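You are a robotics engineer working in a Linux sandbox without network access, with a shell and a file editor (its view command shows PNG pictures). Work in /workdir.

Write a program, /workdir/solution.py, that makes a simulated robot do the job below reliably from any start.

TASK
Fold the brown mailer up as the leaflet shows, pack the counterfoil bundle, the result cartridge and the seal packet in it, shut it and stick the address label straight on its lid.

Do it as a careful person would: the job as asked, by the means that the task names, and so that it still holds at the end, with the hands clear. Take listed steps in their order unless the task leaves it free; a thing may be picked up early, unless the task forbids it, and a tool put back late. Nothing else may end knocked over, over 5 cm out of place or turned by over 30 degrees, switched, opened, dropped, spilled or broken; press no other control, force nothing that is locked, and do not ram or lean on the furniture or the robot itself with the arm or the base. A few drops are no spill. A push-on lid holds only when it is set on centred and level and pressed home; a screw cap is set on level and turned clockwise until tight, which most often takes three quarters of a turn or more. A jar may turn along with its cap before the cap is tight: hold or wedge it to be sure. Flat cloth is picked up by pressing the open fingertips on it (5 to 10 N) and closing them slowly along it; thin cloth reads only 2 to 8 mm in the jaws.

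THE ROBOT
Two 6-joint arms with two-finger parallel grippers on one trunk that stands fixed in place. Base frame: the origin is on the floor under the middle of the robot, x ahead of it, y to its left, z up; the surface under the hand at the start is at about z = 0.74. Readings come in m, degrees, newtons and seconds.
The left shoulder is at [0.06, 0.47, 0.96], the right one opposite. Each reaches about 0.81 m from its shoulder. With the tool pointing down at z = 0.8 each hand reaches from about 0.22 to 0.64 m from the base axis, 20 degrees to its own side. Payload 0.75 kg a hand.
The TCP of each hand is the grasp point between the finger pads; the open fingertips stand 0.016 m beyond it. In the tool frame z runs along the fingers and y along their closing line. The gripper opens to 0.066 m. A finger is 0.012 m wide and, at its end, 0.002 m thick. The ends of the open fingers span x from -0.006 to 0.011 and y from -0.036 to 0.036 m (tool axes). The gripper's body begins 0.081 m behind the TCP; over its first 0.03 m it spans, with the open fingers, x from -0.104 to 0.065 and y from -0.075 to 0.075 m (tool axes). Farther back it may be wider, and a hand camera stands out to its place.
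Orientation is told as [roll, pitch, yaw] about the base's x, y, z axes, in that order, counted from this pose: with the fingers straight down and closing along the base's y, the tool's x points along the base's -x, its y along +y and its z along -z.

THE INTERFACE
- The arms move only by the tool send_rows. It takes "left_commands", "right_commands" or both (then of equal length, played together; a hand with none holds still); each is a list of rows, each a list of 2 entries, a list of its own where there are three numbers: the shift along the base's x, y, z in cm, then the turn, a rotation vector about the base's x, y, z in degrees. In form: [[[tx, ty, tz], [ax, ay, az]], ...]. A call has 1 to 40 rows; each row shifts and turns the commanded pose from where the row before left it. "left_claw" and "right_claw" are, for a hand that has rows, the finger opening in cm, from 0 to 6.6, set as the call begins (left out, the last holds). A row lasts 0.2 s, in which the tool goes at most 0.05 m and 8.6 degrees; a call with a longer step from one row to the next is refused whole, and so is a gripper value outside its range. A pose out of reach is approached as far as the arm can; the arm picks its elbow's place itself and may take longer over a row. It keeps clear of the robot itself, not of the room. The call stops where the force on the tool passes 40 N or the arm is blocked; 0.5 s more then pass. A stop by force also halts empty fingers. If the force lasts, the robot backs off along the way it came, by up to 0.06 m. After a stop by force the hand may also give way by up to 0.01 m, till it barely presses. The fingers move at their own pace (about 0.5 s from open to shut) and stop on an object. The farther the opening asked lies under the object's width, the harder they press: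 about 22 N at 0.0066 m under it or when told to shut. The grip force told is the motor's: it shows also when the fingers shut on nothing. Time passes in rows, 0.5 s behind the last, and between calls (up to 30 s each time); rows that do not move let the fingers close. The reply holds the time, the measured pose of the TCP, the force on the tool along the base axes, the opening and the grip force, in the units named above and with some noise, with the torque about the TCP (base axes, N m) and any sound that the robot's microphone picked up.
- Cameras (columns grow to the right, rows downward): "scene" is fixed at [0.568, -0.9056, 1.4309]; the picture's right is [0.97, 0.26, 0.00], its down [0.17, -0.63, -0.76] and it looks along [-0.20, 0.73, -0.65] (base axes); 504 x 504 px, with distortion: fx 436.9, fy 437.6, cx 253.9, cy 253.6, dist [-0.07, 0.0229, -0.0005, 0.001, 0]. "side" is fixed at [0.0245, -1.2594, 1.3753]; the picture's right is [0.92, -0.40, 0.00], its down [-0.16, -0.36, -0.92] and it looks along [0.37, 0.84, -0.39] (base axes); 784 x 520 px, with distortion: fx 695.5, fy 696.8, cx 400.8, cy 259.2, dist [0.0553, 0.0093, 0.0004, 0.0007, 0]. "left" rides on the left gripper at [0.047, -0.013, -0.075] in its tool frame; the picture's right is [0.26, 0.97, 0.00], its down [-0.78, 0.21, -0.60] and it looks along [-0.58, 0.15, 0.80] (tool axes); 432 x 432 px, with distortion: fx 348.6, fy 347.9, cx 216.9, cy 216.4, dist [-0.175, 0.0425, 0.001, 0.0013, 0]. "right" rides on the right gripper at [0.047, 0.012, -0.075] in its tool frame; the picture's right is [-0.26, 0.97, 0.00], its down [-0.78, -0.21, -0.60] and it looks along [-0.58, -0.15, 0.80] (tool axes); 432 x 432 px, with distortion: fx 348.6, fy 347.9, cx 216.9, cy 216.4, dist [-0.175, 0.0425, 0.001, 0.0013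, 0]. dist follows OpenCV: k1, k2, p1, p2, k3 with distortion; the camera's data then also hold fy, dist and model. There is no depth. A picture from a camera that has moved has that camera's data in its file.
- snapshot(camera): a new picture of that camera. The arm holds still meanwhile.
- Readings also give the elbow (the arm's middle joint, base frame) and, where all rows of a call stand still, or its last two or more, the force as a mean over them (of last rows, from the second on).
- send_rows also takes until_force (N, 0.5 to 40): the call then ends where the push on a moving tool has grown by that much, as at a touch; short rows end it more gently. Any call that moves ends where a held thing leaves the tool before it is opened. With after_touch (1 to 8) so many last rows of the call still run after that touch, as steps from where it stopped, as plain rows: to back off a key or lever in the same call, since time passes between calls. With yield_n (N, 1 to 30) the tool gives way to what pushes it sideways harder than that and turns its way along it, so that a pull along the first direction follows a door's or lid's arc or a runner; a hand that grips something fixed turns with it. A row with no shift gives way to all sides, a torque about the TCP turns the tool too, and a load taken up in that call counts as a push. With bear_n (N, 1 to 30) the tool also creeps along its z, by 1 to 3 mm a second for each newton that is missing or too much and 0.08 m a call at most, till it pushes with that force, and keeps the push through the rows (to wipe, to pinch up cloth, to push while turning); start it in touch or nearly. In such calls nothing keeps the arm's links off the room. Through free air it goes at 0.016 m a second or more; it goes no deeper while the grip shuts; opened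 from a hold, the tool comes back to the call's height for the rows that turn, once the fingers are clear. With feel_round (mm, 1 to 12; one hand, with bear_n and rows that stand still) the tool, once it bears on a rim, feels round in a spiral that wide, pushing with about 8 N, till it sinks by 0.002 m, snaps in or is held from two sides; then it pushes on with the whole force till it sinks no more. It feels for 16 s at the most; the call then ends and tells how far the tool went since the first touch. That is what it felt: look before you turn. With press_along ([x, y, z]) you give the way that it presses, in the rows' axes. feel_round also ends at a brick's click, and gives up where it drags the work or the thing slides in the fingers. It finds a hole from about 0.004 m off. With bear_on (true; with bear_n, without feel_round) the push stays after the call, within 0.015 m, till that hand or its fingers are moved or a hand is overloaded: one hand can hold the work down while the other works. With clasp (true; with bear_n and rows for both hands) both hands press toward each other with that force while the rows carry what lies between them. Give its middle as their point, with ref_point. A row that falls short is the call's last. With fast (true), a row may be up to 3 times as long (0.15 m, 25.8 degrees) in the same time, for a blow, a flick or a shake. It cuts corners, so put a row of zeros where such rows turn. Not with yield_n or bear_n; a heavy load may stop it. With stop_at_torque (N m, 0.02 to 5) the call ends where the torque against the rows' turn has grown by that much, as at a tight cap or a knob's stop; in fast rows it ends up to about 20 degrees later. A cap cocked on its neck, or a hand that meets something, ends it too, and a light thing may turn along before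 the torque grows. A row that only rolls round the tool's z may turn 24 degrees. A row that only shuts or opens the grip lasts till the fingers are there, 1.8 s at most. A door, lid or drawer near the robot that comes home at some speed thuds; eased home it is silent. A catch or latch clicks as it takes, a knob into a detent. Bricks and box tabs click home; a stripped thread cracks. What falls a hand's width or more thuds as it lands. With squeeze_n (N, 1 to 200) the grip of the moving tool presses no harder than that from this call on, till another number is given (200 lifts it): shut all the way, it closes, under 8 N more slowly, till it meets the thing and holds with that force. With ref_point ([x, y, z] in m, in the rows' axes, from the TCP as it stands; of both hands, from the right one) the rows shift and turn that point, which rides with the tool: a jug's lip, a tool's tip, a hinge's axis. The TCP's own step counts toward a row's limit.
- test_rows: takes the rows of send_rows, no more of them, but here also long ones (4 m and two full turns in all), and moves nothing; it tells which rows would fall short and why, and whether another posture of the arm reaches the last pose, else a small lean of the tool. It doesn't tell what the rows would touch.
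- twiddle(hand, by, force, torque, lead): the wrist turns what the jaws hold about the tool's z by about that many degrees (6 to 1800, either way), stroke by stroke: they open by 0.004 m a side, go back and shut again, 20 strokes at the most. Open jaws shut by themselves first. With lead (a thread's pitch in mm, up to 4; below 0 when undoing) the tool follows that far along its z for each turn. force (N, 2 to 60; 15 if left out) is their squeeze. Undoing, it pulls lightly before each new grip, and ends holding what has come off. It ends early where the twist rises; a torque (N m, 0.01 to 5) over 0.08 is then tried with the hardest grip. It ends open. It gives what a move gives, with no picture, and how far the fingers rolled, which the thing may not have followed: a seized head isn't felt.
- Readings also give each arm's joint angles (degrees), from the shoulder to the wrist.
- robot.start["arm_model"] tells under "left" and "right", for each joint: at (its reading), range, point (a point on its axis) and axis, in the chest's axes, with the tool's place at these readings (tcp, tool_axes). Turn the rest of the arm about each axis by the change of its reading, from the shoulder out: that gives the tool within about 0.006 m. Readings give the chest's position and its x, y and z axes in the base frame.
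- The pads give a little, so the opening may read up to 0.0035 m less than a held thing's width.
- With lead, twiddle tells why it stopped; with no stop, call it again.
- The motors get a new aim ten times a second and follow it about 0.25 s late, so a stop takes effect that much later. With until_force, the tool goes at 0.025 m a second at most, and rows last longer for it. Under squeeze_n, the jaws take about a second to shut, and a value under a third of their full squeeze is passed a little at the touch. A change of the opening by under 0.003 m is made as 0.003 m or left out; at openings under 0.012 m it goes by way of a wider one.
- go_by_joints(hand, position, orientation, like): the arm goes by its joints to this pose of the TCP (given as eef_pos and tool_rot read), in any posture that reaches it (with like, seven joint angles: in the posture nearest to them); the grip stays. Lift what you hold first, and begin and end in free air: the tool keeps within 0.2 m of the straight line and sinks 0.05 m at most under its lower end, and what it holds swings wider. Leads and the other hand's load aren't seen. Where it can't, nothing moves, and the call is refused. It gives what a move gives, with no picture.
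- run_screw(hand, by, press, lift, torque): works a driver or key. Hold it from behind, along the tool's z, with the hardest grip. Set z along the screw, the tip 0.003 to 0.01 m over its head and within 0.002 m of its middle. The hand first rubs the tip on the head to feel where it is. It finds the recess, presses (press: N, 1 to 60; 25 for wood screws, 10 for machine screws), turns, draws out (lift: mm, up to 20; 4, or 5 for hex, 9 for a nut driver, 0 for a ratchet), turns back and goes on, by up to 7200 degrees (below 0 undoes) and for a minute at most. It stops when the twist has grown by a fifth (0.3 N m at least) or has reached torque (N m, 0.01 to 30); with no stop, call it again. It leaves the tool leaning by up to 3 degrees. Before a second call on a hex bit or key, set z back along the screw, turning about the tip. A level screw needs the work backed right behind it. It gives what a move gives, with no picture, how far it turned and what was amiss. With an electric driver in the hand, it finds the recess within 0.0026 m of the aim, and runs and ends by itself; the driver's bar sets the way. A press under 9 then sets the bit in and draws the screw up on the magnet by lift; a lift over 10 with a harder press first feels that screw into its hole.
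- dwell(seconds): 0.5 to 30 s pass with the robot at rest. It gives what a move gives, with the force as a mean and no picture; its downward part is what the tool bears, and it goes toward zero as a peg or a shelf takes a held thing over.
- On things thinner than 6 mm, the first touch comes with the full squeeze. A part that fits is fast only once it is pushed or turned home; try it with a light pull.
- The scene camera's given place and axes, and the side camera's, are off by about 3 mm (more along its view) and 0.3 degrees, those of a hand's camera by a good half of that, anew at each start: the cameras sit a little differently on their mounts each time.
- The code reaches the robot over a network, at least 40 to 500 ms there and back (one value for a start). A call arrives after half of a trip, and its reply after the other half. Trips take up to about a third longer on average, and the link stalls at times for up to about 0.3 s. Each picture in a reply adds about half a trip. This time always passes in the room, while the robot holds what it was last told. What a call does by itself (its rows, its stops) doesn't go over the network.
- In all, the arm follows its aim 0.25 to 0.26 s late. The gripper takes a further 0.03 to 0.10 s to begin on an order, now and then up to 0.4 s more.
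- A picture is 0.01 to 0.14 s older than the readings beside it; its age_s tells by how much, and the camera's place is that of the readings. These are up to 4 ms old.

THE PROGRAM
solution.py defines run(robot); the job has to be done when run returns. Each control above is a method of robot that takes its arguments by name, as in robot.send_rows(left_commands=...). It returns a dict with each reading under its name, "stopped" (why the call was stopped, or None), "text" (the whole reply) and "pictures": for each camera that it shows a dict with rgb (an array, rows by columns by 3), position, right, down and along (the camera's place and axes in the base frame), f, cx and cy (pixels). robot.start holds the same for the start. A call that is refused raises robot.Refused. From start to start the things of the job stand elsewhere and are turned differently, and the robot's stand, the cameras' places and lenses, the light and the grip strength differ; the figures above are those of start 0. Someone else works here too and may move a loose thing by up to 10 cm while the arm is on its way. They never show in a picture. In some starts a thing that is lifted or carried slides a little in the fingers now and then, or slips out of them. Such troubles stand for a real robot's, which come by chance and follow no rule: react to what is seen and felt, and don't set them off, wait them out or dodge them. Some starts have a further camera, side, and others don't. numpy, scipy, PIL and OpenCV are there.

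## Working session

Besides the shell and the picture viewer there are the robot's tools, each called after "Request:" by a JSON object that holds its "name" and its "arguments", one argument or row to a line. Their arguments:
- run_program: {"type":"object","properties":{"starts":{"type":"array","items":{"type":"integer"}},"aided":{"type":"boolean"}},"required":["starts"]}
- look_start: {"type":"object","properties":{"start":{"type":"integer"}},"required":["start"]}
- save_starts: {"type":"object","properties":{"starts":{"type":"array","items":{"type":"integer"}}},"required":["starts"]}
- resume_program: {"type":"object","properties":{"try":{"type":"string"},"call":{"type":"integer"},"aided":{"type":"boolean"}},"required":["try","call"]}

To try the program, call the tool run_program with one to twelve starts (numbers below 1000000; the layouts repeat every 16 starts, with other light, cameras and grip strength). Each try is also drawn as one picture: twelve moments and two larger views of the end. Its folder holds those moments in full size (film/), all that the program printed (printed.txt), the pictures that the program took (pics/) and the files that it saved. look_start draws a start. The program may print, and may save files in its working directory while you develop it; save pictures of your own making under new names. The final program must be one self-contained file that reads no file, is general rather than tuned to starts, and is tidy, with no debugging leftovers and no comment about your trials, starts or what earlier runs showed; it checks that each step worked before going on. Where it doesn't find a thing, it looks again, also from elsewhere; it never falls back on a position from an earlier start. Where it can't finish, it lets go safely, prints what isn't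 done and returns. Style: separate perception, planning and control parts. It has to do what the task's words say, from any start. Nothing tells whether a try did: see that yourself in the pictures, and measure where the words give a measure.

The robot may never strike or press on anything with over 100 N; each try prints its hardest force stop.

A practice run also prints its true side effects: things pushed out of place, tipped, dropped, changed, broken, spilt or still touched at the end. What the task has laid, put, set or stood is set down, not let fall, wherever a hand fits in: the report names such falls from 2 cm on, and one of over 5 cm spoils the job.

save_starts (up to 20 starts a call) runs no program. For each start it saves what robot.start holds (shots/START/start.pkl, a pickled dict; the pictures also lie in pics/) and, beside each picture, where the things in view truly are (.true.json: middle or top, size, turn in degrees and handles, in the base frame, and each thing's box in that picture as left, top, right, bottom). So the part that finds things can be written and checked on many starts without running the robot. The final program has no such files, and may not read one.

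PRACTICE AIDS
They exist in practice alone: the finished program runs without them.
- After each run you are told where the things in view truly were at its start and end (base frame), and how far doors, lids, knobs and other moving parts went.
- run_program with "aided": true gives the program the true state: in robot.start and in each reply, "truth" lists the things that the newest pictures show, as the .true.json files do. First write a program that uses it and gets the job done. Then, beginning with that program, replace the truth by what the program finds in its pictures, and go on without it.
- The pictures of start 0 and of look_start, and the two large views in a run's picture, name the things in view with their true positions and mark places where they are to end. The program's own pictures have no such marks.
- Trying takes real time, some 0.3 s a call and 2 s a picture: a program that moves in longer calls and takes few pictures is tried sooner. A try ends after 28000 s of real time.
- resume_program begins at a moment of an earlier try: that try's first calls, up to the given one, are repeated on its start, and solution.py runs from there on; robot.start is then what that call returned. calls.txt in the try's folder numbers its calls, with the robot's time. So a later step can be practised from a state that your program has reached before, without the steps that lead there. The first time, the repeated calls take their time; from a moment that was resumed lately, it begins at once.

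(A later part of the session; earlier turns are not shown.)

```bash
cd /workdir && wc -l src/*.py
```

```text
# NOTES (working notes, not part of the solution)
Leaflet: 1 flat; 2 front+back walls up; 3 ears in; 4 outer side walls up; 5 inner walls rolled in (tabs click); 6 lid wings + tuck flap folded; 7 lid shut (wings+flap INSIDE); 8 label on lid, long side (75) across the lid depth, ~22 mm right of middle.
Mailer frame (truth yaw = direction of +x "right"; +y towards lid): base +-.088 x +-.0515; ears hinge x=+-.085; outer wall .088-.153; top .153-.160; inner .160-.2236;
back wall y .0515-.1165; lid .1165-.2163 (+-.077); tuck .2163-.274. card ~3mm. table z=.74
Items: bundle(pink) 85x45x16, cartridge(blue) 68x44x17, packet(green) 75x36x16; label 55x75 at z=.815 on feeder (120x118x75), overhanging to the robot side.
shots/0..15 = save_starts of all 16 layouts (all layouts now count as "shown"). start 13 has mailer yaw +43, others -120..-39. start 3, 15 are near (0.335,0,-90).
API: snapshot reply has only pictures/truth (no readings); send_rows reply has no pictures. run_program reply prints tail of stdout -> log to file instead.
  140 src/0_head.py
  120 src/1_model.py
  266 src/2_see.py
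   98 src/3_track.py
  120 src/3b_things.py
   58 src/4_plan.py
  137 src/4b_bench.py
  194 src/5_control.py
  501 src/6_job.py
  101 src/7_pack.py
  101 src/8_label.py
  119 src/9_run.py
 1955 total
```

```bash
cd /workdir && cat src/0_head.py src/1_model.py src/5_control.py
```

```text
"""Fold the brown mailer, pack the three things, shut it and stick the address label on its lid.

Lengths are in mm, angles in degrees and forces in N. Places are given in the bench frame: x to
the robot's right, y ahead of it, z up from the bench top. The mailer's own frame has its origin
under the middle of its base, x toward its right side and y toward its lid.
"""
from collections import namedtuple
from copy import copy
from itertools import product

import cv2
import numpy as np
from scipy.ndimage import (distance_transform_edt, gaussian_filter1d, gaussian_gradient_magnitude,
                           map_coordinates, maximum_filter)
from scipy.spatial.transform import Rotation


class Failure(Exception):
    """A step could not be done."""


# --------------------------------------------------------------------------------------------
# Geometry
# --------------------------------------------------------------------------------------------

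X, Y, Z = np.eye(3)
ZERO = np.zeros(3)


def vec(*parts):
    return np.array(parts, float)


def norm(v):
    return np.linalg.norm(v, axis=-1)


def unit(v):
    v = np.asarray(v, float)
    return v / np.maximum(norm(v), 1e-12)[..., None]


def cos_sin(angle):
    return vec(np.cos(np.radians(angle)), np.sin(np.radians(angle)))


def angle_of(x, y):
    return np.degrees(np.arctan2(y, x))


def wrapped(angle, period=360):
    return (angle + period / 2) % period - period / 2


def turn(vector):
    """Rotation matrix of a rotation vector."""
    return cv2.Rodrigues(np.radians(np.asarray(vector, float)))[0]


def turn_vector(matrix):
    return np.degrees(Rotation.from_matrix(matrix).as_rotvec())


class Pose:
    """A frame: its origin p and its axes, the columns of R."""

    def __init__(self, p, R=np.eye(3)):
        self.p, self.R = np.asarray(p, float), R

    @classmethod
    def flat(cls, x, y, yaw, z=0):
        return cls((x, y, z), turn(yaw * Z))

    @property
    def yaw(self):
        return angle_of(*self.R[:2, 0])

    def __mul__(self, inner):
        return Pose(self.p + self.R @ inner.p, self.R @ inner.R)

    def inverse(self):
        return Pose(-self.p @ self.R, self.R.T)

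    def outer(self, points):
        return np.asarray(points, float) @ self.R.T + self.p

    def inner(self, points):
        return (np.asarray(points, float) - self.p) @ self.R

    def nudged(self, change):
        """This frame shifted along and turned about its own axes."""
        return self * Pose(change[:3], turn(change[3:]))

    def change_to(self, other):
        between = self.inverse() * other
        return np.r_[between.p, turn_vector(between.R)]


def at_height(points, z):
    points = np.asarray(points, float)
    return np.concatenate([points, np.full(points.shape[:-1] + (1,), float(z))], -1)


def mirrored(half):
    return half + [(-x, y) for x, y in half[::-1]]


def rectangle(left, right, near, far):
    return vec((right, far), (right, near), (left, near), (left, far))


def along_edges(corners, spacing, closed=True):
    """Points spread along a polyline, and the line's direction at each."""
    corners = np.asarray(corners, float)
    ends = np.roll(corners, -1, 0) if closed else corners[1:]
    points, ways = [], []
    for a, b in zip(corners, ends):
        count = int(norm(b - a) / spacing)
        if count >= 2:
            points += [a + (b - a) * (k + .5) / count for k in range(count)]
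            ways += [unit(b - a)] * count
    return np.array(points), np.array(ways)


def robust_fit(misfit, start, tolerance, restraint=1e-9):
    """Gauss-Newton steps in which misfits beyond a tolerance count less, and a restraint draws
    the values to zero. Gives the best values, their misfits and the Jacobian."""
    values = np.array(start, float)
    for _ in range(2):
        off = misfit(values)
        slopes = np.array([misfit(values + d) - off for d in 1e-3 * np.eye(len(values))]).T / 1e-3
        step = np.zeros(len(values))
        for power in (.5, .5, .5, .5, .5, .5, .75, .75, 1, 1, 1, 1):
            weighted = slopes.T / (1 + ((off + slopes @ step) / tolerance)**2)**power
            step = -np.linalg.solve(weighted @ slopes + restraint * np.eye(len(values)),
                                    weighted @ off + restraint * values)
        values = values + step
    return values, misfit(values), slopes


# --------------------------------------------------------------------------------------------
# Models: the arms and the mailer
# --------------------------------------------------------------------------------------------

SIDE = {'left': -1, 'right': 1}
OTHER = {'left': 'right', 'right': 'left'}
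ROBOT = Pose.flat(0, 0, 90, -740)           # the robot's base frame
UPPER_ARM, UPPER_CRANK = np.hypot(59.55, 300), angle_of(300, 59.55)
FOREARM, WRIST_TO_TCP = 300, 199.7
TIPS = Pose((4, 0, 16))                     # midway between the fingertips, seen from the TCP
FULL_OPENING = 66
HAND_BLOCKS = vec(((-19, -75, -111), (16, 75, -78)), ((38, -25, -103), (63, 25, -79)),
                  ((-114, -25, -154), (21, 25, -108)), ((-39, -35, -246), (31, 35, -151)))
PLATFORM = at_height(np.mgrid[-600:601:15, 88:179:15].reshape(2, -1).T, 80)     # the arms' table


def shoulder(hand):
    return vec(470 * SIDE[hand], 60, 220)


def arm_chain(hand, q):
    """The TCP's pose for six joint angles, with a point on each joint's axis and that axis."""
    s = SIDE[hand]
    links = ((ZERO, s * Z, q[0] + 90 * s), (ZERO, Y, q[1]), (vec(59.55, 0, 300), Y, q[2] - 90),
             (FOREARM * X, s * X, q[3]), (ZERO, Y, q[4]), (ZERO, s * X, q[5]))
    frame, points, axes = Pose(shoulder(hand)), [], []
    for offset, axis, angle in links:
        frame = frame * Pose(offset, turn(axis * angle))
        points.append(frame.p)
        axes.append(frame.R @ axis)
    return frame * Pose(WRIST_TO_TCP * X, turn(90 * Y)), np.array(points), np.array(axes)


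def tcp_pose(hand, q):
    return arm_chain(hand, q)[0]


def joint_angles(hand, tcp):
    """The elbow-up joint angles that put the TCP at a pose, or None where it is too far."""
    s = SIDE[hand]
    wrist = tcp.outer(-WRIST_TO_TCP * Z) - shoulder(hand)
    far = norm(wrist)
    if far > UPPER_ARM + FOREARM:
        return None
    waist = angle_of(*wrist[:2])
    rise = np.degrees(np.arccos((UPPER_ARM**2 + far**2 - FOREARM**2) / (2 * UPPER_ARM * far)))
    bend = np.degrees(np.arccos((UPPER_ARM**2 + FOREARM**2 - far**2) / (2 * UPPER_ARM * FOREARM)))
    lift = angle_of(wrist[2], norm(wrist[:2])) - rise - UPPER_CRANK
    elbow = 180 - bend + UPPER_CRANK
    M = (turn(waist * Z) @ turn((lift + elbow - 90) * Y)).T @ tcp.R @ turn(-90 * Y)
    return vec(s * (waist - 90), lift, elbow, s * angle_of(-M[2, 0], M[1, 0]),
               np.degrees(np.arccos(np.clip(M[0, 0], -1, 1))), s * angle_of(M[0, 2], M[0, 1]))


CARD = 3
BLANK = mirrored([
    (55, 277), (64, 274.5), (70.5, 268), (73, 259), (73, 217), (77, 216), (78, 209.5), (133, 190),
    (133, 162), (126, 150), (117, 139), (105, 129.5), (92, 123), (80, 120), (85, 114), (106, 114),
    (133, 98), (133, 58), (129, 54), (133, 51.5), (155, 51.5), (156, 48), (223.5, 46),
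    (223.5, -46), (156, -48), (155, -51.5), (133, -51.5), (129, -54), (133, -58), (133, -98),
    (106, -114), (85, -114), (85, -116.5), (11, -116.5), (8, -109), (3, -106)])
Panel = namedtuple('Panel', 'parent hinge out outline')  # as it lies in the flat blank


def list_panels():
    def across(parent, y, half):
        return Panel(parent, y * Y, np.sign(y) * Y, mirrored(half))

    panels = {
        'base': across(None, 0, [(88, 51.5), (88, -51.5)]),
        'front wall': across('base', -51.5, [(85, -51.5), (85, -116.5), (11, -116.5), (6, -107)]),
        'back wall': across('base', 51.5, [(85, 116.5), (85, 51.5)]),
        'lid': across('back wall', 116.5, [(77, 216.3), (77, 116.5)]),
        'tuck flap': across('lid', 216.3, BLANK[:4] + [(73, 216.3)])}
    for side, s in SIDE.items():
        for name, parent, outline in (
                ('front ear', 'front wall',
                 [(85, -54), (129, -54), (133, -58), (133, -98), (106, -114), (85, -114)]),
                ('back ear', 'back wall',
                 [(85, 114), (106, 114), (133, 98), (133, 58), (129, 54), (85, 54)]),
                ('lid wing', 'lid', [(77, 209.8), *BLANK[7:13], (77, 119.5)]),
                ('outer wall', 'base', [(88, 51.5), (153, 51.5), (153, -51.5), (88, -51.5)]),
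                ('wall top', f'{side} outer wall', [(153, 48), (160, 48), (160, -48), (153, -48)]),
                ('inner wall', f'{side} wall top', [(160, 48), (223.5, 46), (223.5, -46), (160, -48)])):
            panels[f'{side} {name}'] = Panel(parent, s * outline[0][0] * X, s * X,
                                             [(s * x, y) for x, y in outline[::s]])
    return panels


PANELS = list_panels()


def side_panels(side):
    return [f'{side} outer wall', f'{side} wall top', f'{side} inner wall']


def panel_poses(angles, place=Pose(ZERO)):
    """For each panel, the pose that takes it from the flat blank to where these folds put it."""
    poses = {None: place * Pose(CARD / 2 * Z)}
    for name, (parent, hinge, out, _) in PANELS.items():
        fold = turn(vec(out[1], -out[0], 0) * angles.get(name, 0))
        poses[name] = poses[parent] * Pose(hinge - fold @ hinge, fold)
    return poses


Thing = namedtuple('Thing', 'name size tint least_light')   # its looks against the bench top's
CARTRIDGE = Thing('result cartridge', (44, 68, 17), (-.25, .52), .1)
PACKET = Thing('seal packet', (36, 75, 16), (-.42, -.2), .1)
BUNDLE = Thing('counterfoil bundle', (45, 85, 16), (.1, .17), .3)
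THINGS = (CARTRIDGE, PACKET, BUNDLE)

LABEL = rectangle(-27.5, 27.5, -37.5, 37.5)     # its near end stands out over the feeder's edge
FEEDER, FEEDER_HEIGHT = rectangle(-60, 60, -14, 104), 75


def footprint(thing, margin=0):
    x, y = vec(*thing.size[:2]) / 2 + margin
    return at_height(rectangle(-x, x, -y, y), 0)


# --------------------------------------------------------------------------------------------
# Control: moving the fingertips along paths, with pushes
# --------------------------------------------------------------------------------------------

JOINT_STIFFNESS = np.radians(vec(150, 275, 227, 60, 116, 60)) * 1000    # N mm a degree
TOOL_DOWN = np.diag([-1., 1, -1])
ROW_LIMITS = vec(4.9, 8.5)                  # cm and degrees
PUSH_PER_ROW = 4


class Stopped(Failure):
    """The robot ended a move early."""


def sag_and_friction(q):
    """By how much the joints give under the arm's weight, and by how much they trail."""
    reach = (UPPER_ARM * cos_sin(q[1] + UPPER_CRANK)[1] + FOREARM * cos_sin(q[1] + q[2])[1]) / 1000
    return vec(0, 2.65 * reach, .2, 0, .1, 0), vec(.15, .13 + 1.6 * reach, .39, .27, .2, .15)


def swing(a, b):
    """The shortest turn that takes the fingers' direction from one pose to another."""
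    axis = np.cross(a.R[:, 2], b.R[:, 2])
    return unit(axis) * angle_of(a.R[:, 2] @ b.R[:, 2], norm(axis))


class Arm:
    """One arm's readings, its aim, and the command that makes its soft joints meet that aim."""

    def __init__(self, hand, calibration, reply):
        self.hand, self.calibration = hand, calibration
        self.read(reply)
        self.forget_aim()

    def read(self, reply):
        def reading(name):
            return np.array(reply[f'{self.hand}_{name}'], float)

        axes = Rotation.from_euler('xyz', reading('tool_rot'), degrees=True).as_matrix() @ TOOL_DOWN
        q = joint_angles(self.hand, ROBOT * Pose(1000 * reading('eef_pos'), axes))
        self.q = np.delete(reading('joint angles'), 2) if q is None else q
        self.force = ROBOT.R @ reading('contact_force')
        self.opening = 1000 * reading('grip_width')

    @property
    def tips(self):
        return self.calibration.tcp(self.hand, self.q) * TIPS

    def forget_aim(self):
        self.command = ROBOT.inverse() * tcp_pose(self.hand, self.q - sag_and_friction(self.q)[0])
        self.aim_q, self.push, self.moving = self.q, ZERO, np.zeros(6)

    @property
    def aim(self):
        tips = self.calibration.tcp(self.hand, self.aim_q) * TIPS
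        return Aim(tips.p, tips.R, self.push)

    def posture(self, tips):
        """The joint readings with the fingertips at a pose, or None where they can't be."""
        q = joint_angles(self.hand,
                         self.calibration.feet[self.hand].inverse() * tips * TIPS.inverse())
        if q is not None:
            q = q - self.calibration.joints[self.hand]
            if q[2] > 22 and 6 < q[4] < 122 and max(abs(q[3]), abs(q[5])) < 173:
                return q
        return None

    def reach(self, tips):
        q = self.posture(tips)
        if q is None:
            raise Failure(f'the {self.hand} hand cannot reach {tips.p.round()}')
        return q

    def way_to(self, goal):
        """The shift, swing and roll from the aim to a goal; the roll suits the last joint."""
        start = self.aim
        tilt = swing(start, goal)
        roll = turn_vector((turn(tilt) @ start.R).T @ goal.R)[2]
        by_joint = SIDE[self.hand] * (self.reach(goal)[5] - self.aim_q[5])
        return goal.p - start.p, tilt, by_joint + wrapped(roll - by_joint)

    def rows_needed(self, goal, step, twist):
        shift, tilt, roll = self.way_to(goal)
        return int(np.ceil(max(1, norm(shift) / step, np.hypot(norm(tilt), roll) / twist,
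                               norm(goal.push - self.push) / PUSH_PER_ROW) - 1e-3))

    def aims_to(self, goal, count):
        start = self.aim
        shift, tilt, roll = self.way_to(goal)
        return [Aim(start.p + t * shift, turn(t * tilt) @ start.R @ turn(t * roll * Z),
                    start.push + t * (goal.push - start.push)) for t in np.arange(1, count + 1) / count]

    def trouble(self, path, obstacles=PLATFORM):
        """How near a path comes to the joints' limits and to obstacles; infinite if it can't be."""
        if any(self.posture(aim) is None for aim in path):
            return np.inf
        arm, worst = copy(self), 0
        arm.aim_q = self.posture(path[0])
        for goal in path:
            for aim in arm.aims_to(goal, arm.rows_needed(goal, 30, 10)):
                q, gap = arm.posture(aim), hand_clearance(aim, obstacles)
                if q is None or q[4] < 9 or gap < 3:
                    return np.inf
                excess = vec(40 - q[2], 25 - q[4], q[4] - 105, abs(q[3]) - 150, abs(q[5]) - 150, 20 - gap)
                arm.aim_q, worst = q, max(worst, norm(np.maximum(excess, 0) / 15)**2)
        return worst

    def row(self, aim):
        q = self.reach(aim)
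        self.moving = np.clip(self.moving + (q - self.aim_q) / .1, -1, 1)
        self.aim_q, self.push = q, aim.push
        tcp, points, axes = arm_chain(self.hand, q)
        strain = np.cross(axes, tcp.outer(TIPS.p) - points) @ aim.push / JOINT_STIFFNESS
        sag, friction = sag_and_friction(q)
        wanted = ROBOT.inverse() * tcp_pose(self.hand, q - sag + friction * self.moving + strain)
        shift = np.round((wanted.p - self.command.p) / 10, 2)
        twist = np.round(turn_vector(wanted.R @ self.command.R.T), 1)
        self.command = Pose(self.command.p + 10 * shift, turn(twist) @ self.command.R)
        return shift, twist


class Rig:
    """Both arms and the cameras."""

    def __init__(self, robot):
        self.robot, self.calibration, self.clicked = robot, Calibration(), False
        self.arms = {hand: Arm(hand, self.calibration, robot.start) for hand in SIDE}

    def read(self, reply):
        self.clicked |= 'click' in reply['text']
        for arm in self.arms.values():
            arm.read(reply)

    def anchor(self, hand, goal=None):
        """Gives a free arm a known command where it stands, or takes it to a goal by its joints."""
        arm = self.arms[hand]
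        q = arm.reach(goal) if goal else arm.q
        command = ROBOT.inverse() * tcp_pose(hand, q - sag_and_friction(q)[0])
        position = np.round(command.p / 1000, 4)
        angles = Rotation.from_matrix(command.R @ TOOL_DOWN).as_euler('xyz', True).round(1)
        self.read(self.robot.go_by_joints(hand=hand, position=position.tolist(), orientation=angles.tolist(),
                                          like=np.insert(q, 2, 0).round(1).tolist()))
        arm.forget_aim()
        axes = Rotation.from_euler('xyz', angles, degrees=True).as_matrix() @ TOOL_DOWN
        arm.aim_q, arm.command = q, Pose(1000 * position, axes)

    def plan_rows(self, paths, step, twist):
        before = {hand: vars(self.arms[hand]).copy() for hand in paths}
        rows = {hand: [] for hand in paths}
        try:
            for k in range(max(map(len, paths.values()))):
                goals = {hand: path[min(k, len(path) - 1)] for hand, path in paths.items()}
                count = max(self.arms[hand].rows_needed(goal, step, twist)
                            for hand, goal in goals.items())
                for hand, goal in goals.items():
                    rows[hand] += map(self.arms[hand].row, self.arms[hand].aims_to(goal, count))
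        except Failure:
            for hand in paths:
                vars(self.arms[hand]).update(before[hand])
            raise
        pieces = 1 + np.max([norm(part) // ROW_LIMITS for part in rows.values()], (0, 2))
        return {hand: np.repeat(part / pieces[:, None, None], pieces.astype(int), 0).tolist()
                for hand, part in rows.items()}

    def move(self, paths, opening=None, step=30, twist=7, rest=0, **options):
        """Takes hands through their aims together, at most step and twist to a row."""
        paths = {hand: path if isinstance(path, list) else [path] for hand, path in paths.items()}
        rows = {hand: part + [[[0, 0, 0], [0, 0, 0]]] * rest
                for hand, part in self.plan_rows(paths, step, twist).items()}
        if opening is not None:
            options.update({f'{hand}_claw': float(opening) / 10 for hand in paths})
        for first in range(0, max(map(len, rows.values())), 40):
            commands = {f'{hand}_commands': part[first:first + 40] for hand, part in rows.items()}
            reply = self.robot.send_rows(**commands, **options)
            self.read(reply)
            if reply['stopped'] or 'out of reach' in reply['text']:
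                for arm in self.arms.values():
                    arm.forget_aim()
                raise Stopped(reply['stopped'] or 'a move fell short')

    def grip(self, hands, opening, **options):
        self.move({hand: self.arms[hand].aim for hand in hands}, opening, **options)

    def wait(self, seconds):
        self.read(self.robot.dwell(seconds=seconds))

    def view(self, camera):
        picture = self.robot.snapshot(camera=camera)['pictures'][camera]
        view = View(camera, picture, self.arms[camera].q if camera in SIDE else None)
        view.pose = self.calibration.camera_pose(view)
        view.bench_tint = self.calibration.bench_tints.get(camera, view.bench_tint)
        return view
```

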